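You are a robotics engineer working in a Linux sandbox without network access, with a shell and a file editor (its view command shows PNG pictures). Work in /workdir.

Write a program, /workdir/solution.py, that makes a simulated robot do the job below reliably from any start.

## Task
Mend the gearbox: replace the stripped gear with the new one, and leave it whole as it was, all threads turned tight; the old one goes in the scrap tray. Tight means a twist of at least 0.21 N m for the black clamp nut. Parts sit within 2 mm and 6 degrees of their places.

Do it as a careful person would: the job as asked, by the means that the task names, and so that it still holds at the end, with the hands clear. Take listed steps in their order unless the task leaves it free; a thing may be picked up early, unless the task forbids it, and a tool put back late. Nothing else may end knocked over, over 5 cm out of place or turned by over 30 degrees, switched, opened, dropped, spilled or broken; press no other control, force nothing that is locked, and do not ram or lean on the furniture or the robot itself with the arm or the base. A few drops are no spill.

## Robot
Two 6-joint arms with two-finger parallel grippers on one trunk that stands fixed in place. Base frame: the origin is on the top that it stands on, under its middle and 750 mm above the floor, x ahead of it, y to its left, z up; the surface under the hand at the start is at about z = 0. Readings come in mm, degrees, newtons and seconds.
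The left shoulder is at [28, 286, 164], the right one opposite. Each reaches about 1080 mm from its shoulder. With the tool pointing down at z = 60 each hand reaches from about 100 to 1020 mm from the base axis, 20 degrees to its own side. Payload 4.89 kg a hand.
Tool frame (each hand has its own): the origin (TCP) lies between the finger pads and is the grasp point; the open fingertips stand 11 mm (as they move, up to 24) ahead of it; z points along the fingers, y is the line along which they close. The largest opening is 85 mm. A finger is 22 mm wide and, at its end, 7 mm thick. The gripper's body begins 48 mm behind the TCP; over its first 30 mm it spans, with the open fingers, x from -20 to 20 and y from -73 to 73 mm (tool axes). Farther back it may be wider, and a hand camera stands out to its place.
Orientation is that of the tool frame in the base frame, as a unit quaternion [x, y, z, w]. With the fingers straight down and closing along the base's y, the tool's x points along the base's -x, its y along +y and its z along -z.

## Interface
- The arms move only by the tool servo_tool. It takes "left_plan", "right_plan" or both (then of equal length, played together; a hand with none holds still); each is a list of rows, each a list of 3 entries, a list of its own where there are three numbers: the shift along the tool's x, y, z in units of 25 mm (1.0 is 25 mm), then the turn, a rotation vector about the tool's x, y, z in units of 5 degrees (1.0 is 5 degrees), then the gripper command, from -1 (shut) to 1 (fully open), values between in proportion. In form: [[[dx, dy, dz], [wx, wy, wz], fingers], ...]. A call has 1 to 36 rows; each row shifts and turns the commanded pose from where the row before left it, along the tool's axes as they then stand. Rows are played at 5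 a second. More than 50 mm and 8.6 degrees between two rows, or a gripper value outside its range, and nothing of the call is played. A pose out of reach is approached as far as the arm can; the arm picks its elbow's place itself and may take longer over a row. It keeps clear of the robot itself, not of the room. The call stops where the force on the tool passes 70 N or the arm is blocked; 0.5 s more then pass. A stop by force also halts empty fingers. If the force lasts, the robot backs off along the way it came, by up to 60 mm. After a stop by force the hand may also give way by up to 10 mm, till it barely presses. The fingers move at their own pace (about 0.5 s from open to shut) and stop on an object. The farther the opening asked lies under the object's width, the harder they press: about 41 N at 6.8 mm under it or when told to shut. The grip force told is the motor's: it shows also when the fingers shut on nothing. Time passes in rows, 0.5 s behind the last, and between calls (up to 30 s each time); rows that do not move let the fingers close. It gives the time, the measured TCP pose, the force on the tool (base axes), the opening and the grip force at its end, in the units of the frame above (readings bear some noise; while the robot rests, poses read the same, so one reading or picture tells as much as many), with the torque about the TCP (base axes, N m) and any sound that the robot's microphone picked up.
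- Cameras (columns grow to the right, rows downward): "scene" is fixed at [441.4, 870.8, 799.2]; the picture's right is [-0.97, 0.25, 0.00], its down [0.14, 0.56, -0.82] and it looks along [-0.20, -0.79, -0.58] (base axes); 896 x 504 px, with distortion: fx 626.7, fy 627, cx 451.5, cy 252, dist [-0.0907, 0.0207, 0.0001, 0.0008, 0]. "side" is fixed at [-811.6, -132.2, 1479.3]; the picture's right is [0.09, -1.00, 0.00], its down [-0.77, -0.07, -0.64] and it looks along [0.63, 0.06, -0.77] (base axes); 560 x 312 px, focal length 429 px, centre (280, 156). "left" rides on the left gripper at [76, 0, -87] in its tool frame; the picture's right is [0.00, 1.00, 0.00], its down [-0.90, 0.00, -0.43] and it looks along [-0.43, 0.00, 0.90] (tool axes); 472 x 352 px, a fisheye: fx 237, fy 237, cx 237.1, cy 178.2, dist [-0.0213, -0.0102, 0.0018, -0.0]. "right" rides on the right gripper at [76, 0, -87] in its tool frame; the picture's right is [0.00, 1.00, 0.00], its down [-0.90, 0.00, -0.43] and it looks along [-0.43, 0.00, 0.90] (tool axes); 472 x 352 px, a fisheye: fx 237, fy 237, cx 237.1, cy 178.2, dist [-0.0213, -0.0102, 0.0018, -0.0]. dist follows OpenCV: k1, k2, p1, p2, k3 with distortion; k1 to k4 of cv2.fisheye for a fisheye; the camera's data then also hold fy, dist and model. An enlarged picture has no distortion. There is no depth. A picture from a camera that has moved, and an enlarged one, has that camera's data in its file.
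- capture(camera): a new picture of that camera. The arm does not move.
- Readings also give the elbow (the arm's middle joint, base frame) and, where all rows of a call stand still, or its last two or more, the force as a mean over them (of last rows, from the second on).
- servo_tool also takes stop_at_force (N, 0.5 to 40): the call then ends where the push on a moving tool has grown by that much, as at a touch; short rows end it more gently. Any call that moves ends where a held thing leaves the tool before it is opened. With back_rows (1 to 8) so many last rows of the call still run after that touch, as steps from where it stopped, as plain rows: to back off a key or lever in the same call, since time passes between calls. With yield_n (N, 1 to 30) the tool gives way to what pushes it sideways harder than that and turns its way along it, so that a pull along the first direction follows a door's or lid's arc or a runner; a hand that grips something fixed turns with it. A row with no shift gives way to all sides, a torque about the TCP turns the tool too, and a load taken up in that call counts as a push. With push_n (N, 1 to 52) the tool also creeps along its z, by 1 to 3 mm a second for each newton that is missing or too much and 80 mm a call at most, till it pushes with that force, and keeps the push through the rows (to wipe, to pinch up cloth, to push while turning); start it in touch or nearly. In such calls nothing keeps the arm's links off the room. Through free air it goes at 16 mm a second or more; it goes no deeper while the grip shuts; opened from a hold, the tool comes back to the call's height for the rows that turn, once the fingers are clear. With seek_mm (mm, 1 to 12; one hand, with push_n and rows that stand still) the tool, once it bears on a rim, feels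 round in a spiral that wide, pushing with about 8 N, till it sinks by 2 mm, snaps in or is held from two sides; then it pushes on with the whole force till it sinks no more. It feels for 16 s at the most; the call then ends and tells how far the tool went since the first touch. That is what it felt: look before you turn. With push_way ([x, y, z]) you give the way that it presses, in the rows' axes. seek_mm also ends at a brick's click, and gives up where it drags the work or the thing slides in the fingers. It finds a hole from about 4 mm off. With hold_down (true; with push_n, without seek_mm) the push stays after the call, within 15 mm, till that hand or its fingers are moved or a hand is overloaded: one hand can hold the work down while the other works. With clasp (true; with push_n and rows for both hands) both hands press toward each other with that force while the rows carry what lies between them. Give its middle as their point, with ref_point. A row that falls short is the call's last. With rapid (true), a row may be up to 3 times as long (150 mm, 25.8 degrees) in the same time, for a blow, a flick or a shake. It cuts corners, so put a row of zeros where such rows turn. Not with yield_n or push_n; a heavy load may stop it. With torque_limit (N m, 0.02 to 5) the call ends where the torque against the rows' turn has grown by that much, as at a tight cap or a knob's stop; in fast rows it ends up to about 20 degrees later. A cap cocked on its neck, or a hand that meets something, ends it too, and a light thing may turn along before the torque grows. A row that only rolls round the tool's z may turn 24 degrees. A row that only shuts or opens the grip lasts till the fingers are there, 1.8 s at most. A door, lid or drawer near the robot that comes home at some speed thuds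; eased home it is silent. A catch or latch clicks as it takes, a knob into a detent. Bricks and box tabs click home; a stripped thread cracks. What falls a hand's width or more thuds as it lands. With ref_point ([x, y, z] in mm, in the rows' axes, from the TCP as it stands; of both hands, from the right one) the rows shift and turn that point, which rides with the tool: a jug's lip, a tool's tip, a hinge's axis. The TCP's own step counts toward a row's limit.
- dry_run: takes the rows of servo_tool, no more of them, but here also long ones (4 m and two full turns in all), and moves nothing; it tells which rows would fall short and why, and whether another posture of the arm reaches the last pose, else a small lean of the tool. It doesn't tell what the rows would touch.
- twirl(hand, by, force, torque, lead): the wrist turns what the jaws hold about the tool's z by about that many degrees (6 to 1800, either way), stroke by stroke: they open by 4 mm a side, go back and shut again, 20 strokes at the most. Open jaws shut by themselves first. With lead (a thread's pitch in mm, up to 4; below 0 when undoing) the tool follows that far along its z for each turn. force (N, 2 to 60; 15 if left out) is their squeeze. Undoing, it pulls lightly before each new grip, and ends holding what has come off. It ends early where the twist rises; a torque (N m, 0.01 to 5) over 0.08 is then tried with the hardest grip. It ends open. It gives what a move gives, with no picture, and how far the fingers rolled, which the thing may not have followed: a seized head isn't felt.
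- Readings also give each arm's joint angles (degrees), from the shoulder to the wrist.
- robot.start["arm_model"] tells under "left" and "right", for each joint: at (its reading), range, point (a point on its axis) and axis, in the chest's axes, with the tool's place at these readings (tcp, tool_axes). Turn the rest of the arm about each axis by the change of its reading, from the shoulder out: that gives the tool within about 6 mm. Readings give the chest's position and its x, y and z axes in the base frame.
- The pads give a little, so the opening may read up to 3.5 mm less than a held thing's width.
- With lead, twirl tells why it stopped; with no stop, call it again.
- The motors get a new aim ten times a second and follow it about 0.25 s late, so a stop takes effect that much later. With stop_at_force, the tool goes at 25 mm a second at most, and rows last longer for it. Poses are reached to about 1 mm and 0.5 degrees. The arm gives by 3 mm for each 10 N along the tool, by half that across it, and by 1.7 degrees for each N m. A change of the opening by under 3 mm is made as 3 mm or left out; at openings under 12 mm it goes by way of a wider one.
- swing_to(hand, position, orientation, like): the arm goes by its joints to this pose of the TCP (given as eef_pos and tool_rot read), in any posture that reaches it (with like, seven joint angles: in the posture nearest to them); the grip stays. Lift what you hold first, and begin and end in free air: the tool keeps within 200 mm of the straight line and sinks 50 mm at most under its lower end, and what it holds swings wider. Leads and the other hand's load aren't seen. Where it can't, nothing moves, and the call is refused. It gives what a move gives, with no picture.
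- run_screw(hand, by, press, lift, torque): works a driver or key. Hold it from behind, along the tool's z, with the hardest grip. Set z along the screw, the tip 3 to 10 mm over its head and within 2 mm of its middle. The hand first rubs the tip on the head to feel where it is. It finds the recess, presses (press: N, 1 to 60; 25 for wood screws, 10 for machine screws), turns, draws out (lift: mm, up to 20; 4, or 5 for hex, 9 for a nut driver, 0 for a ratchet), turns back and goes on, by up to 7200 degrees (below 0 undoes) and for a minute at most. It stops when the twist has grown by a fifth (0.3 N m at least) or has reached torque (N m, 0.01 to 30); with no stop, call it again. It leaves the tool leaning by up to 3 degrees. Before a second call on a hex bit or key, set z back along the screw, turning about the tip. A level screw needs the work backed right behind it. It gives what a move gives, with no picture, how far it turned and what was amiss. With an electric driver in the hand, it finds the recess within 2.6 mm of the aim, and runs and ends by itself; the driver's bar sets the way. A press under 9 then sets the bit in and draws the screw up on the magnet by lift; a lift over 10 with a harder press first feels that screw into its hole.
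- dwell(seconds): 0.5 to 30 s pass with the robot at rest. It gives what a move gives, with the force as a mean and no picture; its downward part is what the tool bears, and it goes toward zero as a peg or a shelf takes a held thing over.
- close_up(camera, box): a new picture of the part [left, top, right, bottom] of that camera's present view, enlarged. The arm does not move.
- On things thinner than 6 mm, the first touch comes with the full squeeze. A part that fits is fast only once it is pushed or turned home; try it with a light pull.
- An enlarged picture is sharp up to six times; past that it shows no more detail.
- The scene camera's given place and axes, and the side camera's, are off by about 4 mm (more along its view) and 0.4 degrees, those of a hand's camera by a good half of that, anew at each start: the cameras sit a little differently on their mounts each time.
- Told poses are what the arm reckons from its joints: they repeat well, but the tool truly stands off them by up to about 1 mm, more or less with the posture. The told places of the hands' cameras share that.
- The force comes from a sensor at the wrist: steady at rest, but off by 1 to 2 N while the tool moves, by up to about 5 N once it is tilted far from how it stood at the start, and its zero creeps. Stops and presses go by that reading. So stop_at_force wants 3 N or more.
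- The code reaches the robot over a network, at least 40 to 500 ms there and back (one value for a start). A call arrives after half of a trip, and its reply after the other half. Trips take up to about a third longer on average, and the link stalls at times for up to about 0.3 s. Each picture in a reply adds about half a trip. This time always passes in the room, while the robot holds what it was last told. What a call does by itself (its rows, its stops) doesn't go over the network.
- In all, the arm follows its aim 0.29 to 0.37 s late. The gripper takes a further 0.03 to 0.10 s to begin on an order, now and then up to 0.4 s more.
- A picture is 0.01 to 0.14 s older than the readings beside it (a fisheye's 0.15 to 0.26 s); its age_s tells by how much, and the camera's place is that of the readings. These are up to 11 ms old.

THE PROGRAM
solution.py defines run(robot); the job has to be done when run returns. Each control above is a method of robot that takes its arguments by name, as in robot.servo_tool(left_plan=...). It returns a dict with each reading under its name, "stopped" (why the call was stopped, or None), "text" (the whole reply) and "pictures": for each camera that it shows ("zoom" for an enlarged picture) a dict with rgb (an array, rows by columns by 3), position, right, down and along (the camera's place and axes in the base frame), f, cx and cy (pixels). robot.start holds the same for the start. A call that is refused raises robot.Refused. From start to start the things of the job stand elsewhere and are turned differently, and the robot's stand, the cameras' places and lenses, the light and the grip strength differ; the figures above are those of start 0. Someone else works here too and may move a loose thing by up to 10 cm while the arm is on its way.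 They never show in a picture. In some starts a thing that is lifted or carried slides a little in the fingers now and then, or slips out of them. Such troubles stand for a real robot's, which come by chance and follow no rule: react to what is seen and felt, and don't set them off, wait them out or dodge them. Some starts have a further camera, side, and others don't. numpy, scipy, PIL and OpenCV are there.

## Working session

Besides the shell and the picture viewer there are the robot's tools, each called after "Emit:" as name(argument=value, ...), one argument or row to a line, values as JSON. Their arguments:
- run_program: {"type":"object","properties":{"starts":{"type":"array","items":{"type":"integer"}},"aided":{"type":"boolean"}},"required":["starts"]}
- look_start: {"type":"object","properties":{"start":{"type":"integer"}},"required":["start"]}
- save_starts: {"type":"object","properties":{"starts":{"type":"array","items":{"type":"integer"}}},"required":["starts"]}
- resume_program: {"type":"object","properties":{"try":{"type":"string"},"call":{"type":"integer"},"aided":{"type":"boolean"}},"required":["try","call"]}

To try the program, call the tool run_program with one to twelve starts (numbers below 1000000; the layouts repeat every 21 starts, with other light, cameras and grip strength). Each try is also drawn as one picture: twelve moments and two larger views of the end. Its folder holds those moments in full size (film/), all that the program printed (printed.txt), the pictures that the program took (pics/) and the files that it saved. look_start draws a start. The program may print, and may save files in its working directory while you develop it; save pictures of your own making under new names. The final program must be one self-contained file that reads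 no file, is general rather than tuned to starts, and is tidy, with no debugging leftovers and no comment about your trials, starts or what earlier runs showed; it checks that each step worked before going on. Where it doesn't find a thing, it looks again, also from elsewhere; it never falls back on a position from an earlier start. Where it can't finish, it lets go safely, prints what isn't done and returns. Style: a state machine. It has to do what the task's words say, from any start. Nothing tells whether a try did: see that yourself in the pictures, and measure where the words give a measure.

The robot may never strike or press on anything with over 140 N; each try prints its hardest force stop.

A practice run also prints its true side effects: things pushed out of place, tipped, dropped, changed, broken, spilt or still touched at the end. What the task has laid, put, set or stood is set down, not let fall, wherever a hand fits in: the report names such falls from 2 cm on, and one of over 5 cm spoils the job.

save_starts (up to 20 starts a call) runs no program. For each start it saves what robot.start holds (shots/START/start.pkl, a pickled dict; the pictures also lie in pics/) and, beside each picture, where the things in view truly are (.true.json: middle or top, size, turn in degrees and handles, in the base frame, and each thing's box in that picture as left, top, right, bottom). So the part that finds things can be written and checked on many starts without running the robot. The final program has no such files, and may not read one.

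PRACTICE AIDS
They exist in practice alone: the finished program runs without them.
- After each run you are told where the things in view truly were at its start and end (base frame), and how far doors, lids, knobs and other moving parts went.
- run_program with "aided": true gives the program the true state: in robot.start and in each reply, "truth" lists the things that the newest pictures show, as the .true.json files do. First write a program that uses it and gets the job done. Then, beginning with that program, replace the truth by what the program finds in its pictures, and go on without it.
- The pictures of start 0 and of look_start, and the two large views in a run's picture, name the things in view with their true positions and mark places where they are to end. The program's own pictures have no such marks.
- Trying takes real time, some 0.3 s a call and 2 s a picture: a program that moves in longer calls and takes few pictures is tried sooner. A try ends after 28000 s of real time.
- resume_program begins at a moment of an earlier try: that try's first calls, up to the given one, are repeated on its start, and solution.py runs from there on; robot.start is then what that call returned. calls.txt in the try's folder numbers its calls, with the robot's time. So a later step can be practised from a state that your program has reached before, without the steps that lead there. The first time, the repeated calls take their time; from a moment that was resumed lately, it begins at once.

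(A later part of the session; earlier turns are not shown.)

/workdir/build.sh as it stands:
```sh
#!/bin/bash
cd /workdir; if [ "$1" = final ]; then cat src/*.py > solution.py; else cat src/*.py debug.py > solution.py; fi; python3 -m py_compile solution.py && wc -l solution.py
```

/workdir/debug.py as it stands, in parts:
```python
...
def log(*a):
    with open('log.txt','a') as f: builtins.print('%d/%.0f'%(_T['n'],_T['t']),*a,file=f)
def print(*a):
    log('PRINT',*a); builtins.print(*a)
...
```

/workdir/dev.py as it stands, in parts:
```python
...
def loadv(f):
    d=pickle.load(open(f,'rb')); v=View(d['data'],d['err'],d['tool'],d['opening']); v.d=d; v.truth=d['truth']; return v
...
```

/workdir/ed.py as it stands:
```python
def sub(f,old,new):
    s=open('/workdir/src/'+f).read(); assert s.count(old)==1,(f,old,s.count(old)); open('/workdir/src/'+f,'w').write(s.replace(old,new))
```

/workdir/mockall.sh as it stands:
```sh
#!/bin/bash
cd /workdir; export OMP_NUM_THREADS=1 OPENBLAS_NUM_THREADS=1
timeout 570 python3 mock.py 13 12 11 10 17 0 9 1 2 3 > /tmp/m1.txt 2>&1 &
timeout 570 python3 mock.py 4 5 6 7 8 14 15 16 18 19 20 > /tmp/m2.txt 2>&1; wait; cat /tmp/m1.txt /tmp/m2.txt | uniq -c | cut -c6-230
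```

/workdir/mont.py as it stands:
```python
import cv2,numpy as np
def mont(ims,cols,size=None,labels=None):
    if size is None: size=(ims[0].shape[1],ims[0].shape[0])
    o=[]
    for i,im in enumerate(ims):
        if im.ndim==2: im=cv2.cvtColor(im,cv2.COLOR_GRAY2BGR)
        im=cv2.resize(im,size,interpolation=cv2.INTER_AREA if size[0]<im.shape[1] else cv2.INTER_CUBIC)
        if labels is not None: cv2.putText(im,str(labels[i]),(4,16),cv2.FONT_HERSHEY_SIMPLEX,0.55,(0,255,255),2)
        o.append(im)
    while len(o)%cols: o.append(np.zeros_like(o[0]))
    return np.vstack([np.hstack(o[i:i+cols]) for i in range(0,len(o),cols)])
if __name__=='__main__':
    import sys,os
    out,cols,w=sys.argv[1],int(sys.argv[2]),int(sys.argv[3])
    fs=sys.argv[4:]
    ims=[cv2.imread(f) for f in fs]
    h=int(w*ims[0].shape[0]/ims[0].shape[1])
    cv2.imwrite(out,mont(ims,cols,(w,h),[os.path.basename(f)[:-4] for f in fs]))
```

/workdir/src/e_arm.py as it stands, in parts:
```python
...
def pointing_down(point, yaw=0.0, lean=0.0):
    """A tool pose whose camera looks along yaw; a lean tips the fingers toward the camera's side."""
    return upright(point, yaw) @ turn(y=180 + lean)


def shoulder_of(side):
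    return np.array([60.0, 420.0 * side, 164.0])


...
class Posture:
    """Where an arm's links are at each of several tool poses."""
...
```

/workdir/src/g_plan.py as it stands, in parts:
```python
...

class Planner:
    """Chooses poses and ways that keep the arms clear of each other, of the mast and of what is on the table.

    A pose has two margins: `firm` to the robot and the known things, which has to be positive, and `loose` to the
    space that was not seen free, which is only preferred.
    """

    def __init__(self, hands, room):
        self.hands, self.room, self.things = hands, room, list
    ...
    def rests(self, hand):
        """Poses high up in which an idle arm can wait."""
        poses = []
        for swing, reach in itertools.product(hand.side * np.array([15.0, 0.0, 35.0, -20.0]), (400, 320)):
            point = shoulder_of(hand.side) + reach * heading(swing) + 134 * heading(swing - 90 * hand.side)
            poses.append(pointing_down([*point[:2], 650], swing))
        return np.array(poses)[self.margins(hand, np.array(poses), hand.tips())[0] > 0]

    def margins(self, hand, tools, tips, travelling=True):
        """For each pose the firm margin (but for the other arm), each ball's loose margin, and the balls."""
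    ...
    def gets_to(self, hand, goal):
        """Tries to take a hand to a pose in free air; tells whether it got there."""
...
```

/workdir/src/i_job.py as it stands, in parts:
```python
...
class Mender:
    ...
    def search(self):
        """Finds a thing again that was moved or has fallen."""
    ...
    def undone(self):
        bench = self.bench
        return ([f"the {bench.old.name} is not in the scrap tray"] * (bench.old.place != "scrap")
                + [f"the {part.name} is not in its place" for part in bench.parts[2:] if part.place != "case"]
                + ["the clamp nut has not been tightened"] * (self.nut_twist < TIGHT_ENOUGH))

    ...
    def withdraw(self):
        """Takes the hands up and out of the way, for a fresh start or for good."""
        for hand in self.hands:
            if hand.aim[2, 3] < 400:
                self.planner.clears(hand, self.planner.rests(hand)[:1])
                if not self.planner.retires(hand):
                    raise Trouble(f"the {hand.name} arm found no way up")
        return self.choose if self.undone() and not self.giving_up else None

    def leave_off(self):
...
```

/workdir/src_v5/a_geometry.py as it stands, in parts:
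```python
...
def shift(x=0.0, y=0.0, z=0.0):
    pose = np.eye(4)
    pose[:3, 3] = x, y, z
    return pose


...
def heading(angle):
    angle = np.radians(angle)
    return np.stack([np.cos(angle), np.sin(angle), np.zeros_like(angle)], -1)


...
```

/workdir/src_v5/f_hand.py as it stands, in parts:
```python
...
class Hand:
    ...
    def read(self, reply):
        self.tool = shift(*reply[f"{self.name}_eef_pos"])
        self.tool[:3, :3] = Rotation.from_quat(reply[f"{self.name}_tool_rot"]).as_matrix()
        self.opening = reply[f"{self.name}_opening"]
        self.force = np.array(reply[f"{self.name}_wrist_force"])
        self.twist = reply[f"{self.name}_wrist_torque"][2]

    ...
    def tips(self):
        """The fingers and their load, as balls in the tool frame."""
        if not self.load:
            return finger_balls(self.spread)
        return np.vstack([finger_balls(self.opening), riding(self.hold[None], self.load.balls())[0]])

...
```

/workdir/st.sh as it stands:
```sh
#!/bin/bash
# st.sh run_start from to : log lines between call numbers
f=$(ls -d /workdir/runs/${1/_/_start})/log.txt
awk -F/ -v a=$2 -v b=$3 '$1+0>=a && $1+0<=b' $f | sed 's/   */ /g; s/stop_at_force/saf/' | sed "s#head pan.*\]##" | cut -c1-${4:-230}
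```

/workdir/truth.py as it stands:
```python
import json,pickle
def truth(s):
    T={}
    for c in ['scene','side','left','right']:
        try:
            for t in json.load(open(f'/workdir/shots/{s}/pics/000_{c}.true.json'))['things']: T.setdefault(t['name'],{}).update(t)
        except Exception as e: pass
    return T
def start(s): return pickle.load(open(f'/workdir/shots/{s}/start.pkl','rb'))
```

```bash
cd /workdir && for r in 022_start80 024_start101 025_start122 031_start353 032_start437; do echo $r; grep -E '^[0-9]+/[0-9]+ +l ' runs/$r/log.txt | tail -1 | cut -c1-100; grep -E '^[0-9]+/[0-9]+ +r ' runs/$r/log.txt | tail -1 | cut -c1-100; done; tail -5 runs/029_start311/calls.txt; ls runs/032_start437 runs/032_start437/film | head -100 | tr '\n' ' '; python3 - <<'E'
from dev import *
for r in ('022_start80','024_start101','025_start122','031_start353','032_start437'):
    last=None
    for f in sorted(glob.glob(f'runs/{r}/v*.pkl')):
        t=loadv(f).truth.get('gearbox leaflet')
        if t and str(t['centre'])+str(t['yaw'])!=last: last=str(t['centre'])+str(t['yaw']); print(r,f[-8:],t)
E
```

```text
022_start80
285/483     l 14  (481.3 393.8 649.7) q0 F (0.2 -1.0 0.3) T-0.01 op 85.1 0.1
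26/41     r 11  (479.9 -393.9 649.5) q0 F (0.0 -0.1 -0.4) T-0.03 op 85.1 0.0
024_start101
154/288     l 3  (403.4 372.7 649.2) q0 F (0.2 0.0 -0.4) T0.00 op 85.3 0.0 stops so far: 1
303/534     r 18  (481.5 -393.2 649.8) q-0 F (0.5 0.9 -0.1) T0.01 op 84.8 0.1 stops so far: 1
025_start122
145/366     l 1  (478.4 396.6 649.1) q-1 F (0.6 -0.6 0.0) T0.00 op 85.2 0.1
26/43     r 11  (481.0 -394.0 650.0) q0 F (-0.1 0.8 -0.3) T0.01 op 85.2 0.1
031_start353
531/1130     l 14  (481.6 394.1 649.3) q0 F (0.9 -1.7 0.1) T0.02 op 85.1 0.0
357/788     r 15  (483.0 -395.3 650.1) q-0 F (-0.7 -0.2 0.1) T0.00 op 85.1 0.1
032_start437
308/525     l 14  (483.4 393.8 650.8) q0 F (-0.5 -0.7 -0.1) T-0.02 op 85.2 0.0
190/332     r 18  (480.3 -393.8 649.3) q0 F (-0.4 0.0 0.3) T0.01 op 85.2 0.1
287 596.1 s servo_tool
288 596.4 s close_up
289 597.9 s close_up
290 598.5 s dry_run
291 603.3 s servo_tool
runs/032_start437: calls.txt film film.png log.txt pics printed.txt solution.py v001.pkl v002.pkl v003.pkl v004.pkl v005.pkl v006.pkl v007.pkl v008.pkl v009.pkl v010.pkl v011.pkl v012.pkl v013.pkl v014.pkl v015.pkl v016.pkl v017.pkl v018.pkl v019.pkl v020.pkl v021.pkl v022.pkl v023.pkl v024.pkl v025.pkl v026.pkl v027.pkl v028.pkl v029.pkl v030.pkl v031.pkl v032.pkl v033.pkl v034.pkl v035.pkl v036.pkl v037.pkl v038.pkl v039.pkl v040.pkl v041.pkl v042.pkl v043.pkl v044.pkl v045.pkl v046.pkl v047.pkl v048.pkl v049.pkl v050.pkl v051.pkl v052.pkl v053.pkl v054.pkl v055.pkl v056.pkl v057.pkl  runs/032_start437/film: 00_0s.png 01_28s.png 02_52s.png 03_77s.png 04_101s.png 05_133s.png 06_179s.png 07_228s.png 08_283s.png 09_355s.png 10_442s.png 11_525s.png 022_start80 v002.pkl {'name': 'gearbox leaflet', 'centre': [181.0, 19.0, 133.0], 'size': [420.0, 193.0, 265.0], 'yaw': 87.0, 'tilt': 0, 'foot_top_z': [0.0, 265.0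]}
024_start101 v002.pkl {'name': 'gearbox leaflet', 'centre': [181.0, 19.0, 133.0], 'size': [420.0, 193.0, 265.0], 'yaw': 87.0, 'tilt': 0, 'foot_top_z': [0.0, 265.0]}
024_start101 v009.pkl {'name': 'gearbox leaflet', 'centre': [185.0, 20.0, 133.0], 'size': [420.0, 193.0, 265.0], 'yaw': 86.0, 'tilt': 0, 'foot_top_z': [0.0, 265.0]}
025_start122 v002.pkl {'name': 'gearbox leaflet', 'centre': [181.0, 19.0, 133.0], 'size': [420.0, 193.0, 265.0], 'yaw': 87.0, 'tilt': 0, 'foot_top_z': [0.0, 265.0]}
031_start353 v002.pkl {'name': 'gearbox leaflet', 'centre': [181.0, 19.0, 133.0], 'size': [420.0, 193.0, 265.0], 'yaw': 87.0, 'tilt': 0, 'foot_top_z': [0.0, 265.0]}
031_start353 v026.pkl {'name': 'gearbox leaflet', 'centre': [185.0, 20.0, 133.0], 'size': [420.0, 193.0, 265.0], 'yaw': 86.0, 'tilt': 0, 'foot_top_z': [0.0, 265.0]}
032_start437 v002.pkl {'name': 'gearbox leaflet', 'centre': [181.0, 19.0, 133.0], 'size': [420.0, 193.0, 265.0], 'yaw': 87.0, 'tilt': 0, 'foot_top_z': [0.0, 265.0]}
032_start437 v031.pkl {'name': 'gearbox leaflet', 'centre': [184.0, 20.0, 133.0], 'size': [420.0, 193.0, 265.0], 'yaw': 87.0, 'tilt': 0, 'foot_top_z': [0.0, 265.0]}
```

```bash
cd /workdir && python3 - <<'E'
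from dev import *
from truth import start
for s in range(40):
    st=start(s); o=[]
    for h,sd in (('left',1),('right',-1)):
        T=shift(*st[h+'_eef_pos']); T[:3,:3]=Rotation.from_quat(st[h+'_tool_rot']).as_matrix(); o.append('%.0f'%Posture(sd,T[None]).swing[0])
    print(s,*o,end=' | ')
E
echo; grep -n "cannot make way" runs/032_start431/log.txt; ./st.sh 032_431 0 1000 150 | grep -v "loc v" | grep -B28 -A32 -m1 "cannot make way"
```

```text
0 -13 2 | 1 21 23 | 2 -7 2 | 3 -26 -31 | 4 3 13 | 5 -27 -28 | 6 -9 11 | 7 -39 -49 | 8 -39 -35 | 9 -11 6 | 10 -43 -1 | 11 -37 -32 | 12 42 34 | 13 -38 -26 | 14 -5 14 | 15 -19 -0 | 16 13 21 | 17 12 24 | 18 -6 12 | 19 -14 1 | 20 -3 10 | 21 -14 -2 | 22 14 15 | 23 -12 10 | 24 -33 -24 | 25 7 13 | 26 -21 -17 | 27 -8 5 | 28 -29 -47 | 29 -41 -47 | 30 -9 -0 | 31 -34 -6 | 32 -30 -48 | 33 31 40 | 34 -42 -35 | 35 6 16 | 36 -15 -22 | 37 13 16 | 38 14 32 | 39 -12 7 | 
239:167/268 PRINT set_down: the right arm cannot make way
242:167/268 PRINT set_down: the right arm cannot make way
146/234 l 5 {'saf': 3} (103.5 -149.5 123.8) q46 F (0.2 0.2 -0.9) T-0.01 op 30.1 34.8 stopped in row 4 (left hand): touch
147/235 l 1 (103.5 -149.5 123.8) q46 F (0.2 -0.3 -0.7) T-0.01 op 38.0 0.0
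148/237 l 5 (103.5 -149.6 123.6) q-53 F (-0.3 0.0 -1.1) T0.00 op 38.0 0.0
148/237 settle (-0.01 -0.14 -0.04) (0.05 -0.10 0.05)
149/238 l 1 (103.2 -149.4 123.7) q-53 F (-1.9 1.0 -0.7) T-0.03 op 29.5 35.5
150/240 l 5 (103.5 -149.5 124.1) q45 F (0.0 0.2 -1.0) T-0.05 op 29.5 34.5
151/241 l 5 {'saf': 3} (103.5 -149.5 124.1) q45 F (-0.2 0.2 -1.4) T-0.05 op 29.5 35.0 stopped in row 3 (left hand): touch
152/242 l 1 (103.5 -149.5 124.1) q45 F (0.0 -0.2 -1.4) T-0.02 op 38.9 0.2
153/244 l 5 (103.5 -149.6 124.0) q-53 F (-0.9 -0.8 -1.4) T-0.02 op 38.9 0.0
153/244 settle (-0.01 -0.14 0.09) (0.05 -0.10 0.20)
154/246 l 1 (103.3 -149.4 124.0) q-53 F (-1.7 0.7 -0.6) T-0.01 op 29.5 35.2
155/248 l 5 (103.4 -149.4 124.3) q45 F (-3.8 1.6 -0.7) T-0.03 op 29.5 35.3
156/249 l 5 {'saf': 3} (103.4 -149.4 124.3) q46 F (-0.3 0.3 -1.4) T0.02 op 29.5 35.0 stopped in row 3 (left hand): touch
157/250 l 1 (103.4 -149.5 124.3) q46 F (-0.6 -0.1 -1.4) T-0.01 op 38.3 0.1
158/252 l 5 (103.4 -149.6 124.2) q-53 F (-0.3 -0.2 -1.0) T-0.02 op 38.3 0.1
158/252 settle (-0.02 -0.27 0.01) (-0.10 -0.05 0.15)
159/254 l 1 (103.1 -149.4 124.3) q-53 F (-1.6 0.7 -0.6) T-0.01 op 30.1 34.7
160/256 l 5 (103.5 -149.4 124.5) q46 F (-0.7 0.5 -1.0) T-0.04 op 30.1 34.4
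161/257 l 5 {'saf': 3} (103.5 -149.4 124.6) q46 F (-0.4 0.3 -1.1) T-0.01 op 30.1 34.7 stopped in row 3 (left hand): touch
162/259 l 1 (103.5 -149.4 124.5) q46 F (-0.5 0.1 -1.3) T0.00 op 38.3 0.0
163/260 l 5 (103.5 -149.6 124.4) q-53 F (-0.2 -0.1 -1.3) T-0.01 op 38.3 0.0
163/260 settle (-0.02 -0.27 0.12) (-0.10 -0.05 0.15)
164/262 l 1 (103.1 -149.4 124.4) q-53 F (-1.9 0.8 -1.1) T0.00 op 29.5 35.7
165/264 l 5 (103.7 -149.5 124.8) q46 F (-0.1 -0.3 -1.3) T-0.01 op 29.5 35.0
166/266 l 5 {'saf': 3} (103.6 -149.6 127.5) q45 F (-0.3 0.2 -1.6) T-0.02 op 29.5 34.4
166/266 STATE lift clamp nut table left cpu22
167/268 l 6 {'saf': 5} (103.3 -150.2 152.3) q45 F (-0.4 0.3 -1.5) T0.00 op 29.5 34.6
167/268 STATE set_down clamp nut table left cpu22
167/268 PRINT set_down: the right arm cannot make way
167/268 STATE recover clamp nut table left cpu31
167/268 STATE set_down clamp nut table left cpu31
167/268 PRINT set_down: the right arm cannot make way
167/268 STATE recover clamp nut table left cpu40
167/268 STATE set_down clamp nut table left cpu40
169/296 l 12 (370.4 219.8 153.2) q-15 F (0.1 -0.5 -1.6) T-0.02 op 29.5 34.4
170/296 sight_load 0.1 hold (-0.3 -0.6 39.0) (370.7 219.1 114.2) y63.3 t0.4 err (-0.4 -0.9 -0.8) y0 truetilt 0
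171/302 l 22 {'saf': 5} (371.0 219.3 50.7) q-15 F (0.2 0.1 -1.1) T0.01 op 29.5 35.2
172/304 l 11 {'saf': 4} (370.8 219.3 38.0) q-15 F (0.2 0.1 -0.4) T-0.01 op 29.5 35.1 stopped in row 9 (left hand): touch
172/304 STATE release clamp nut table left cpu47
173/305 l 1 (370.8 219.3 37.9) q-15 F (0.0 0.1 -1.0) T-0.01 op 41.6 0.0
174/307 l 5 (370.4 219.3 152.5) q-15 F (0.1 -0.4 -0.9) T-0.02 op 41.6 0.0
175/309 l 1 (370.4 219.3 152.4) q-15 F (0.0 0.0 -1.0) T-0.03 op 85.1 0.1
176/309 sight clamp nut None (370.2 218.9 0.0) y63.5 t0.0 err (-0.8 -0.1 0.0) y-0 truetilt 0
176/309 STATE approach cover table left cpu47
176/309 plan left lean 0 w 38 (148.8 -166.5 104.5) y71.0 t180.0 taker None
178/317 r 10 (315.4 -185.0 650.1) q-0 F (-0.5 -0.8 0.3) T0.00 op 85.1 0.0
180/320 l 11 (149.2 -167.4 151.2) q-41 F (-0.1 -0.3 -1.0) T-0.01 op 85.1 0.1
181/320 sight_case None (118.1 -155.4 0.0) y-19.3 t0.0 err (-0.9 -0.4 -7.0) y1 truetilt 0
182/320 sight cover None (147.8 -165.7 76.0) y-19.7 t0.0 err (-0.3 0.1 0.0) y0 truetilt 0
182/320 STATE take cover table left cpu54
182/320 plan left lean 0 w 38 (147.8 -165.7 104.5) y70.3 t180.0 taker None
183/324 l 2 (148.7 -167.0 122.1) q-41 F (-0.5 -0.3 -0.8) T-0.01 op 50.0 0.0
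184/326 l 3 (147.8 -165.1 121.9) q-41 F (-0.1 -0.4 -1.4) T-0.02 op 50.0 0.1
185/327 l 3 (148.1 -166.5 122.1) q-41 F (-0.3 -0.2 -1.4) T0.00 op 50.0 0.0
186/328 l 3 (147.6 -165.4 122.1) q-41 F (0.1 -0.4 -1.2) T-0.01 op 50.0 0.0
186/328 settle (-0.24 0.32 -0.40) (-0.23 0.12 0.21)
187/330 l 5 {'saf': 6} (147.8 -165.4 104.4) q-41 F (-0.1 0.1 -0.6) T-0.01 op 50.0 0.1
188/332 l 1 (147.9 -165.5 104.6) q-41 F (0.0 0.3 -1.0) T-0.03 op 38.0 34.8
188/332 STATE lift cover table left cpu54
189/335 l 11 {'saf': 5} (147.8 -165.2 152.1) q-41 F (0.2 0.0 -2.7) T-0.02 op 38.0 35.2
189/335 STATE set_down cover table left cpu54
```

```bash
cd /workdir && python3 - <<'E'
from ed import sub
sub('g_plan.py','''class Planner:''','''def waiting(side, swing, reach=400):
    """A pose high up for an idle arm that is swung outward by an angle."""
    point = shoulder_of(side) + reach * heading(side * swing) + 134 * heading(side * (swing - 90))
    return pointing_down([*point[:2], 650], side * swing)


class Planner:''')
sub('g_plan.py','''        """Poses high up in which an idle arm can wait."""
        poses = []
        for swing, reach in itertools.product(hand.side * np.array([15.0, 0.0, 35.0, -20.0]), (400, 320)):
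            point = shoulder_of(hand.side) + reach * heading(swing) + 134 * heading(swing - 90 * hand.side)
            poses.append(pointing_down([*point[:2], 650], swing))
        return np.array(poses)[self.margins(hand, np.array(poses), hand.tips())[0] > 0]
''','''        """The poses in which an idle arm has room to wait."""
        poses = np.array([waiting(hand.side, swing, reach) for swing in (15, 0, 35, -20) for reach in (400, 320)])
        return poses[self.margins(hand, poses, hand.tips())[0] > 0]
''')
sub('i_job.py','''        return self.choose if self.undone() and not self.giving_up else None
''','''        return self.choose if self.undone() and not self.giving_up else self.stand_back

    def stand_back(self):
        """Swings the raised arms inward, which draws the shoulders' housings back from what is on the table."""
        for hand in self.hands:
            if not any(self.planner.gets_to(hand, waiting(hand.side, swing)) for swing in (-12, 0)):
                print(f"The {hand.name} arm stays where it is.")
''')
E
grep -E "STATE|sight_case" runs/032_start435/log.txt | cut -c1-130 | grep -B1 -E "sight_case" | grep -v '^--'; ./st.sh 032_435 345 400 130 | grep -v -E "loc v|settle"
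```

```text
30/37 STATE approach clamp nut table left cpu11
44/63   sight_case None (153.0 -49.1 0.0) y-59.6 t0.0 err (-0.0 -0.1 -7.0) y0 truetilt 0
129/226 STATE approach cover table right cpu39
133/238   sight_case None (146.1 -52.3 0.0) y-55.2 t0.0 err (0.1 0.7 -7.0) y-0 truetilt 0
148/273 STATE approach output gear table right cpu58
164/300   sight_case None (145.8 -53.0 0.0) y-55.2 t0.0 err (-0.2 -0.0 -7.0) y-0 truetilt 0
181/328 STATE approach stripped gear scrap left cpu68
186/336   sight_case None (146.3 -53.3 0.0) y-55.2 t0.0 err (0.3 -0.3 -7.0) y-0 truetilt 0
217/387 STATE aim new gear case right cpu79
221/391   sight_case None (146.6 -52.5 0.0) y-55.3 t0.0 err (0.6 0.5 -7.0) y-0 truetilt 0
229/407 STATE release new gear case right cpu80
233/411   sight_case None (146.2 -52.4 0.0) y-55.2 t0.0 err (0.2 0.6 -7.0) y-0 truetilt 0
256/450 STATE aim output gear case left cpu87
262/454   sight_case None (145.7 -53.0 0.0) y-55.1 t0.0 err (-0.3 -0.0 -7.0) y-0 truetilt 0
267/465 STATE release output gear case left cpu88
271/469   sight_case None (145.8 -52.8 0.0) y-55.1 t0.0 err (-0.2 0.2 -7.0) y-0 truetilt 0
284/491 STATE aim cover case right cpu92
288/496   sight_case None (146.6 -52.4 0.0) y-55.2 t0.0 err (0.6 0.6 -7.0) y-0 truetilt 0
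294/512 STATE release cover case right cpu98
298/515   sight_case None (146.5 -52.5 0.0) y-55.1 t0.0 err (0.5 0.5 -7.0) y-0 truetilt 0
308/536 STATE aim clamp nut case right cpu104
312/554   sight_case None (146.3 -52.4 0.0) y-55.0 t0.0 err (0.3 0.6 -7.0) y-0 truetilt 0
388/673 STATE release clamp nut case right cpu116
392/676   sight_case None (145.9 -52.5 0.0) y-55.0 t0.0 err (-0.1 0.5 -7.0) y-0 truetilt 0
345/608 r 9 (136.6 -39.1 120.8) q-167 F (-0.3 0.4 -0.3) T-0.03 op 38.5 0.0
346/609 r 3 (136.8 -41.0 122.2) q-167 F (-0.4 -0.2 -0.1) T-0.04 op 38.5 0.0
347/610 r 3 (136.6 -39.7 122.5) q-167 F (-0.4 0.3 -0.1) T-0.05 op 38.5 0.1
348/611 r 1 (136.8 -39.8 122.7) q-166 F (0.3 -0.4 0.6) T-0.07 op 29.7 44.1
349/614 r 9 {'torque_limit': 0.12} (136.8 -40.0 122.1) q30 F (-0.3 -0.6 3.2) T-0.01 op 29.7 43.5
350/615 r 1 (136.7 -40.0 120.8) q30 F (-0.5 0.2 0.1) T-0.04 op 38.5 0.1
351/618 r 9 (136.6 -39.9 121.3) q-167 F (-0.3 0.0 -0.3) T-0.05 op 38.5 0.0
352/619 r 1 (136.5 -40.0 121.7) q-167 F (0.0 -1.0 0.1) T-0.05 op 29.0 44.0
353/621 r 9 {'torque_limit': 0.12} (136.9 -39.8 121.0) q31 F (-0.7 -0.4 2.9) T0.00 op 29.0 43.7
354/622 r 1 (136.6 -40.1 119.9) q30 F (-0.5 0.1 -0.1) T-0.03 op 38.5 0.0
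355/625 r 9 (136.5 -40.0 120.4) q-167 F (-0.3 0.2 0.1) T-0.04 op 38.5 0.1
356/626 r 1 (136.5 -40.0 120.5) q-167 F (-0.5 -0.2 0.6) T-0.03 op 29.7 44.0
357/628 r 9 {'torque_limit': 0.12} (136.7 -40.1 120.1) q30 F (-1.3 -1.0 2.8) T-0.01 op 29.7 44.1
358/630 r 1 (136.6 -40.2 118.9) q30 F (-0.7 0.0 0.0) T-0.03 op 38.5 0.2
359/632 r 9 (136.4 -40.2 119.2) q-167 F (-0.4 0.0 0.2) T-0.05 op 38.5 0.1
360/633 r 3 (136.4 -40.1 120.2) q-167 F (-0.8 0.1 -0.1) T-0.05 op 38.5 0.1
361/634 r 1 (136.4 -40.3 120.3) q-167 F (-0.3 -1.5 0.4) T-0.04 op 30.1 43.6
362/637 r 9 {'torque_limit': 0.12} (136.8 -40.1 119.8) q31 F (-0.2 -0.5 -0.3) T0.01 op 30.1 44.0
363/638 r 1 (136.8 -40.1 119.7) q31 F (-0.7 -0.1 -0.3) T-0.02 op 38.8 0.1
364/641 r 9 (136.5 -40.0 119.6) q-167 F (-0.3 0.0 -0.4) T-0.03 op 38.8 0.1
365/642 r 1 (136.6 -40.0 119.7) q-167 F (-0.1 -0.5 0.6) T-0.04 op 30.1 44.1
366/644 r 9 {'torque_limit': 0.12} (136.1 -40.3 119.1) q30 F (-1.0 -0.2 3.1) T-0.01 op 30.1 43.8
367/645 r 1 (136.3 -40.5 118.0) q30 F (-0.4 0.0 0.3) T-0.04 op 38.5 0.0
368/648 r 9 (136.7 -40.6 118.5) q-167 F (-0.6 0.1 -0.2) T-0.05 op 38.5 0.0
369/649 r 1 (136.5 -40.4 118.7) q-167 F (-1.8 1.7 0.1) T-0.03 op 29.7 43.6
370/652 r 9 {'torque_limit': 0.12} (136.4 -40.3 118.2) q30 F (-1.0 -0.6 3.3) T-0.01 op 29.7 44.1
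371/653 r 1 (136.4 -40.4 117.1) q30 F (-0.2 0.1 0.0) T-0.04 op 38.5 0.2
372/655 r 9 (137.1 -40.6 117.6) q-167 F (-0.5 0.1 0.0) T-0.04 op 38.5 0.1
373/656 r 1 (136.8 -40.2 117.8) q-167 F (-2.3 1.9 0.3) T-0.04 op 29.7 43.6
374/659 r 9 {'torque_limit': 0.12} (136.1 -40.6 117.2) q21 F (-0.6 -0.6 0.4) T-0.17 op 29.7 44.1 stopped in row 9 (right hand): th
374/659 STATE tighten clamp nut case right cpu116
375/660 r 1 (136.1 -40.6 117.1) q20 F (-0.6 -0.3 0.3) T-0.05 op 38.5 0.0
376/661 r 3 (136.1 -40.5 117.1) q-40 F (-0.4 -0.2 -0.3) T-0.05 op 38.5 0.0
377/662 r 3 (136.2 -40.6 118.4) q-40 F (-0.6 -0.2 -0.2) T-0.04 op 38.5 0.0
378/664 r 1 (136.6 -40.6 118.7) q-40 F (1.6 -0.1 0.3) T-0.03 op 30.1 43.8
379/664 r 1 (136.6 -40.6 118.7) q-36 F (0.5 0.7 -0.4) T0.12 op 30.1 43.5
380/665 r 1 (136.5 -40.6 118.7) q-32 F (0.7 -0.8 0.4) T0.06 op 30.1 43.6
381/666 r 1 (136.5 -40.6 118.6) q-28 F (0.8 0.0 -0.1) T0.20 op 30.1 43.7
382/667 r 1 (136.5 -40.6 118.6) q-24 F (0.0 0.2 -0.4) T0.07 op 30.1 43.2
383/668 r 1 (136.5 -40.6 118.6) q-20 F (-0.7 0.5 -0.2) T0.26 op 30.1 43.3
384/669 r 1 (136.5 -40.6 118.5) q-17 F (-0.3 0.2 -0.2) T0.30 op 30.1 43.7
385/670 r 1 (136.5 -40.6 118.5) q-12 F (-0.4 -0.2 0.0) T0.25 op 30.1 44.1
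386/671 r 1 (136.5 -40.6 118.5) q-8 F (-0.6 0.2 -0.2) T0.20 op 29.7 43.7
387/672 r 1 (136.5 -40.5 118.4) q-5 F (-0.6 0.0 0.7) T0.37 op 29.7 44.3
388/673 r 1 (136.5 -40.5 118.4) q-1 F (0.2 1.0 -0.2) T0.41 op 29.0 43.9
388/673 STATE release clamp nut case right cpu116
389/674 r 1 (136.5 -40.5 118.4) q0 F (-0.3 -0.1 0.2) T-0.04 op 41.3 0.0
390/675 r 3 (136.4 -40.4 152.5) q0 F (-0.6 0.0 -0.3) T-0.06 op 41.3 0.2
391/676 r 1 (136.5 -40.4 152.5) q0 F (-0.8 -0.1 -0.3) T-0.07 op 85.0 0.1
392/676 sight_case None (145.9 -52.5 0.0) y-55.0 t0.0 err (-0.1 0.5 -7.0) y-0 truetilt 0
393/676 sight clamp nut None (136.8 -39.5 80.0) y5.0 t0.0 err (-0.2 0.5 0.0) y-0 truetilt 0
393/676 STATE withdraw clamp nut case right cpu118
395/685 r 24 (481.1 -392.7 650.4) q0 F (-0.8 -0.2 0.2) T-0.03 op 85.0 0.2
395/685 PRINT The gearbox is mended; its nut was turned to 0.41 N m.
395/685 END
```

```bash
cd /workdir && ./st.sh 032_435 44 133 110 | grep -v -E "loc v|settle" | awk 'NR<22 || NR>66'
```

```text
44/63 sight_case None (153.0 -49.1 0.0) y-59.6 t0.0 err (-0.0 -0.1 -7.0) y0 truetilt 0
45/63 sight clamp nut None (144.9 -35.4 80.0) y-59.6 t0.0 err (-0.1 0.6 0.0) y-0 truetilt 0
45/63 STATE take clamp nut table right cpu22
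45/63 plan right lean 0 w 30 (144.9 -35.4 118.5) y-149.6 t180.0 taker None
46/65 r 2 (145.0 -35.4 137.4) q27 F (-0.8 0.1 0.4) T-0.01 op 42.0 0.0
47/67 r 5 {'saf': 6} (145.0 -35.7 117.6) q27 F (-0.5 0.1 0.4) T-0.01 op 42.0 0.1
48/68 r 1 (145.0 -36.0 117.8) q27 F (0.0 -1.9 1.2) T-0.02 op 30.1 43.8
48/68 STATE unscrew clamp nut table right cpu23
49/70 r 9 (143.8 -36.8 118.2) q-168 F (-6.4 -5.1 2.6) T-0.05 op 30.1 44.0
50/71 r 5 {'saf': 3} (143.8 -36.7 118.2) q-168 F (-2.3 -3.6 1.1) T-0.05 op 30.1 43.6 stopped in row 2 (right h
51/73 r 1 (143.8 -36.8 118.2) q-168 F (-0.4 0.3 0.2) T-0.01 op 38.5 0.0
52/75 r 9 (144.8 -35.2 118.3) q38 F (-0.5 0.3 0.1) T-0.03 op 38.5 0.2
53/77 r 3 (143.6 -37.1 119.0) q38 F (-0.6 0.5 0.1) T-0.03 op 38.5 0.1
54/78 r 1 (143.4 -36.6 119.2) q38 F (-1.6 2.8 0.7) T-0.03 op 30.1 43.9
55/80 r 9 (144.8 -35.9 120.0) q-167 F (4.0 4.8 -0.2) T-0.06 op 30.1 44.1
56/81 r 5 {'saf': 3} (145.0 -35.8 119.9) q-168 F (1.1 3.2 -0.2) T-0.07 op 30.1 43.8 stopped in row 3 (right ha
57/82 r 1 (143.9 -37.4 119.8) q-167 F (-0.3 0.0 -0.2) T-0.03 op 38.8 0.1
58/85 r 9 (143.2 -36.9 119.5) q38 F (0.1 0.3 -0.5) T-0.01 op 38.8 0.1
59/86 r 3 (145.1 -35.6 119.6) q38 F (-0.2 0.3 0.2) T-0.01 op 38.8 0.0
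60/88 r 1 (145.2 -35.9 119.7) q38 F (-0.2 0.8 0.1) T-0.02 op 29.7 43.7
61/90 r 9 (143.6 -36.9 120.4) q-168 F (-6.1 -4.1 1.8) T-0.05 op 29.7 43.9
107/166 r 9 (138.6 -40.0 124.7) q38 F (-0.5 0.4 -0.2) T-0.01 op 38.5 0.1
108/167 r 3 (137.7 -39.2 124.7) q38 F (-0.5 0.2 0.4) T-0.01 op 38.5 0.0
109/168 r 1 (138.0 -39.5 124.7) q38 F (1.1 -2.1 0.6) T-0.01 op 29.7 44.3
110/171 r 9 (136.8 -40.3 125.1) q-167 F (-5.6 -5.4 2.3) T-0.04 op 29.7 43.8
111/172 r 5 {'saf': 3} (136.8 -40.2 125.7) q-167 F (-0.7 0.2 -0.3) T-0.04 op 29.7 43.9 stopped in row 5 (right
112/174 r 1 (136.8 -40.2 125.6) q-167 F (-0.2 0.4 -0.3) T-0.04 op 38.5 0.1
113/176 r 9 (136.9 -40.3 125.6) q38 F (0.0 -0.1 0.1) T-0.03 op 38.5 0.1
114/177 r 3 (136.2 -41.1 123.7) q38 F (-0.5 0.4 0.2) T-0.03 op 38.5 0.0
115/179 r 3 (136.2 -40.4 124.5) q38 F (-0.4 0.5 0.1) T-0.02 op 38.5 0.1
116/180 r 1 (136.1 -40.3 124.5) q38 F (-0.3 0.2 0.2) T-0.03 op 29.7 43.8
117/182 r 9 (137.4 -39.1 125.9) q-167 F (4.1 1.9 0.0) T-0.03 op 29.7 43.3
118/184 r 5 {'saf': 3} (135.9 -39.6 128.9) q-167 F (-0.4 -0.1 -0.3) T-0.03 op 29.7 43.7
118/184 STATE lift clamp nut table right cpu23
119/186 r 6 {'saf': 5} (136.5 -40.1 152.8) q-167 F (-0.3 0.3 -0.4) T-0.04 op 29.7 44.2
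119/186 STATE set_down clamp nut table right cpu23
121/210 r 36 (399.7 -149.9 372.0) q-43 F (-0.7 0.2 -0.2) T-0.04 op 29.7 43.4
122/214 r 15 (550.1 -279.2 152.1) q-44 F (-0.4 0.2 0.0) T-0.01 op 29.7 43.9
123/214 sight_load 0.2 hold (-1.6 0.4 38.3) (551.0 -277.9 113.8) y-45.0 t0.1 err (-0.0 0.1 -0.2) y-0 truetilt 
124/219 r 22 {'saf': 5} (549.3 -280.5 49.4) q-44 F (-0.4 0.1 0.4) T-0.01 op 29.7 44.4
125/222 r 11 {'saf': 4} (549.2 -280.5 38.3) q-44 F (-0.4 0.2 0.9) T-0.02 op 29.7 44.1 stopped in row 9 (right 
125/222 STATE release clamp nut table right cpu39
126/223 r 1 (549.2 -280.5 38.3) q-44 F (-0.4 0.1 0.5) T-0.01 op 42.3 0.2
127/224 r 5 (548.7 -280.6 151.7) q-44 F (0.0 0.4 -0.3) T-0.05 op 42.3 0.0
128/226 r 1 (548.7 -280.6 151.6) q-44 F (-0.1 0.3 -0.3) T-0.05 op 85.0 0.2
129/226 sight clamp nut None (550.4 -279.0 0.0) y-44.9 t0.0 err (0.4 1.0 0.0) y0 truetilt 0
129/226 STATE approach cover table right cpu39
129/226 plan right lean 15 w 38 (171.7 -75.2 106.6) y-149.6 t165.0 taker None
132/238 r 22 (171.2 -75.6 153.0) q16 F (-1.0 0.1 0.2) T0.01 op 85.0 0.1
133/238 sight_case None (146.1 -52.3 0.0) y-55.2 t0.0 err (0.1 0.7 -7.0) y-0 truetilt 0
```

```bash
cd /workdir; cat > tq2.py <<'E'
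import glob,re,numpy as np
R=[];res=[]
for f in sorted(glob.glob('runs/0[23]*/log.txt')):
    L=open(f).read().split('\n'); i=[k for k,l in enumerate(L) if 'STATE tighten' in l]
    if not i: continue
    i=i[-1]; T=[]; idle=0; first=True
    for l in L[i+1:]:
        if 'STATE' in l: break
        m=re.search(r' T(-?[\d.]+) op ([\d.]+) ([\d.]+)',l)
        if not m: continue
        if float(m[3])<5: idle=float(m[1])
        elif first: first=False
        else: T.append(float(m[1])-idle)
    if 'release' not in l or len(T)<2: continue
    T=np.array(T); n=min(len(T),7); p=np.polyfit(np.arange(-n+1,1),T[-n:],1)
    R.append((p[1],f[5:17],T.round(2))); res+=list(zip(np.polyval(p,np.arange(-n+1,1)),T[-n:]-np.polyval(p,np.arange(-n+1,1))))
R.sort(key=lambda r:r[0])
for r in R[:12]+R[-5:]: print('%.2f'%r[0],r[1],r[2])
print(len(R),np.bincount([len(r[2]) for r in R]))
res=np.array(res)
for a in (0,.1,.2,.3,.4): k=(res[:,0]>=a)&(res[:,0]<a+.1); print(a,k.sum(),res[k,1].std().round(3),np.percentile(res[k,1],[1,50,99]).round(2))
for r in sorted(R,key=lambda r:len(r[2]))[:8]: print(r[1],r[2])
E
python3 tq2.py
```

```text
0.31 024_start85/ [0.11 0.16 0.2  0.09 0.3  0.18 0.33 0.32]
0.33 030_start318 [0.21 0.16 0.31 0.33]
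0.33 028_start245 [0.22 0.24 0.23 0.35 0.32]
0.34 028_start247 [0.18 0.27 0.22 0.31 0.34]
0.34 028_start235 [0.14 0.12 0.13 0.13 0.27 0.32 0.36]
0.34 027_start232 [0.13 0.19 0.2  0.24 0.22 0.23 0.33 0.37]
0.34 030_start320 [0.2  0.32 0.32]
0.34 032_start432 [0.12 0.16 0.17 0.17 0.24 0.34 0.35]
0.34 027_start228 [0.26 0.22 0.32 0.35]
0.34 025_start109 [0.17 0.17 0.24 0.33 0.33]
0.35 022_start75/ [0.18 0.19 0.19 0.23 0.27 0.33 0.36]
0.35 032_start440 [0.17 0.21 0.31 0.34]
0.43 032_start435 [0.16 0.1  0.24 0.11 0.3  0.34 0.29 0.24 0.41 0.45]
0.44 028_start241 [0.11 0.22 0.26 0.28 0.4  0.43]
0.45 032_start423 [0.19 0.28 0.3  0.4  0.44]
0.45 027_start233 [0.21 0.15 0.32 0.25 0.44 0.45]
0.47 031_start355 [0.13 0.17 0.13 0.25 0.28 0.39 0.3  0.31 0.56]
74 [ 0  0  1  1 10 10 28 17  3  2  2]
0 4 0.03 [-0.01  0.03  0.06]
0.1 90 0.027 [-0.08  0.    0.05]
0.2 165 0.033 [-0.08 -0.    0.07]
0.3 155 0.035 [-0.12  0.    0.07]
0.4 18 0.041 [-0.09  0.    0.09]
028_start239 [0.34 0.42]
030_start320 [0.2  0.32 0.32]
030_start318 [0.21 0.16 0.31 0.33]
027_start228 [0.26 0.22 0.32 0.35]
032_start440 [0.17 0.21 0.31 0.34]
028_start246 [0.24 0.24 0.34 0.35]
022_start69/ [0.26 0.19 0.31 0.39]
022_start66/ [0.3  0.28 0.31 0.39]
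```

```bash
cd /workdir && ./mockall.sh | cut -c1-60 | awk '{print $2,$3,$4,$8,$9,$10,$11}' | tr '\n' ';'; ./build.sh final; python3 -m pyflakes solution.py; awk 'length>120' solution.py
```

```text
13 OK t481 24 26 50 68;12 OK t582 75 23 84 24;11 OK t558 14 22 83 50;10 OK t494 23 26 50 78;17 OK t396 9 240 121 149;0 OK t481 45 28 154 27;9 OK t471 27 33 77 37;1 OK t443 27 45 69 41;2 OK t416 33 36 78 54;3 OK t460 20 38 97 48;4 OK t469 20 26 108 20;5 OK t428 35 36 119 25;6 OK t473 32 29 101 40;7 OK t441 46 37 97 75;8 OK t466 48 23 107 63;14 OK t445 29 47 104 68;15 OK t468 19 45 114 23;16 OK t427 19 42 92 65;18 OK t476 38 31 118 67;19 OK t434 26 28 96 60;20 OK t451 37 41 80 68;2093 solution.py
python3.13: No module named pyflakes
```

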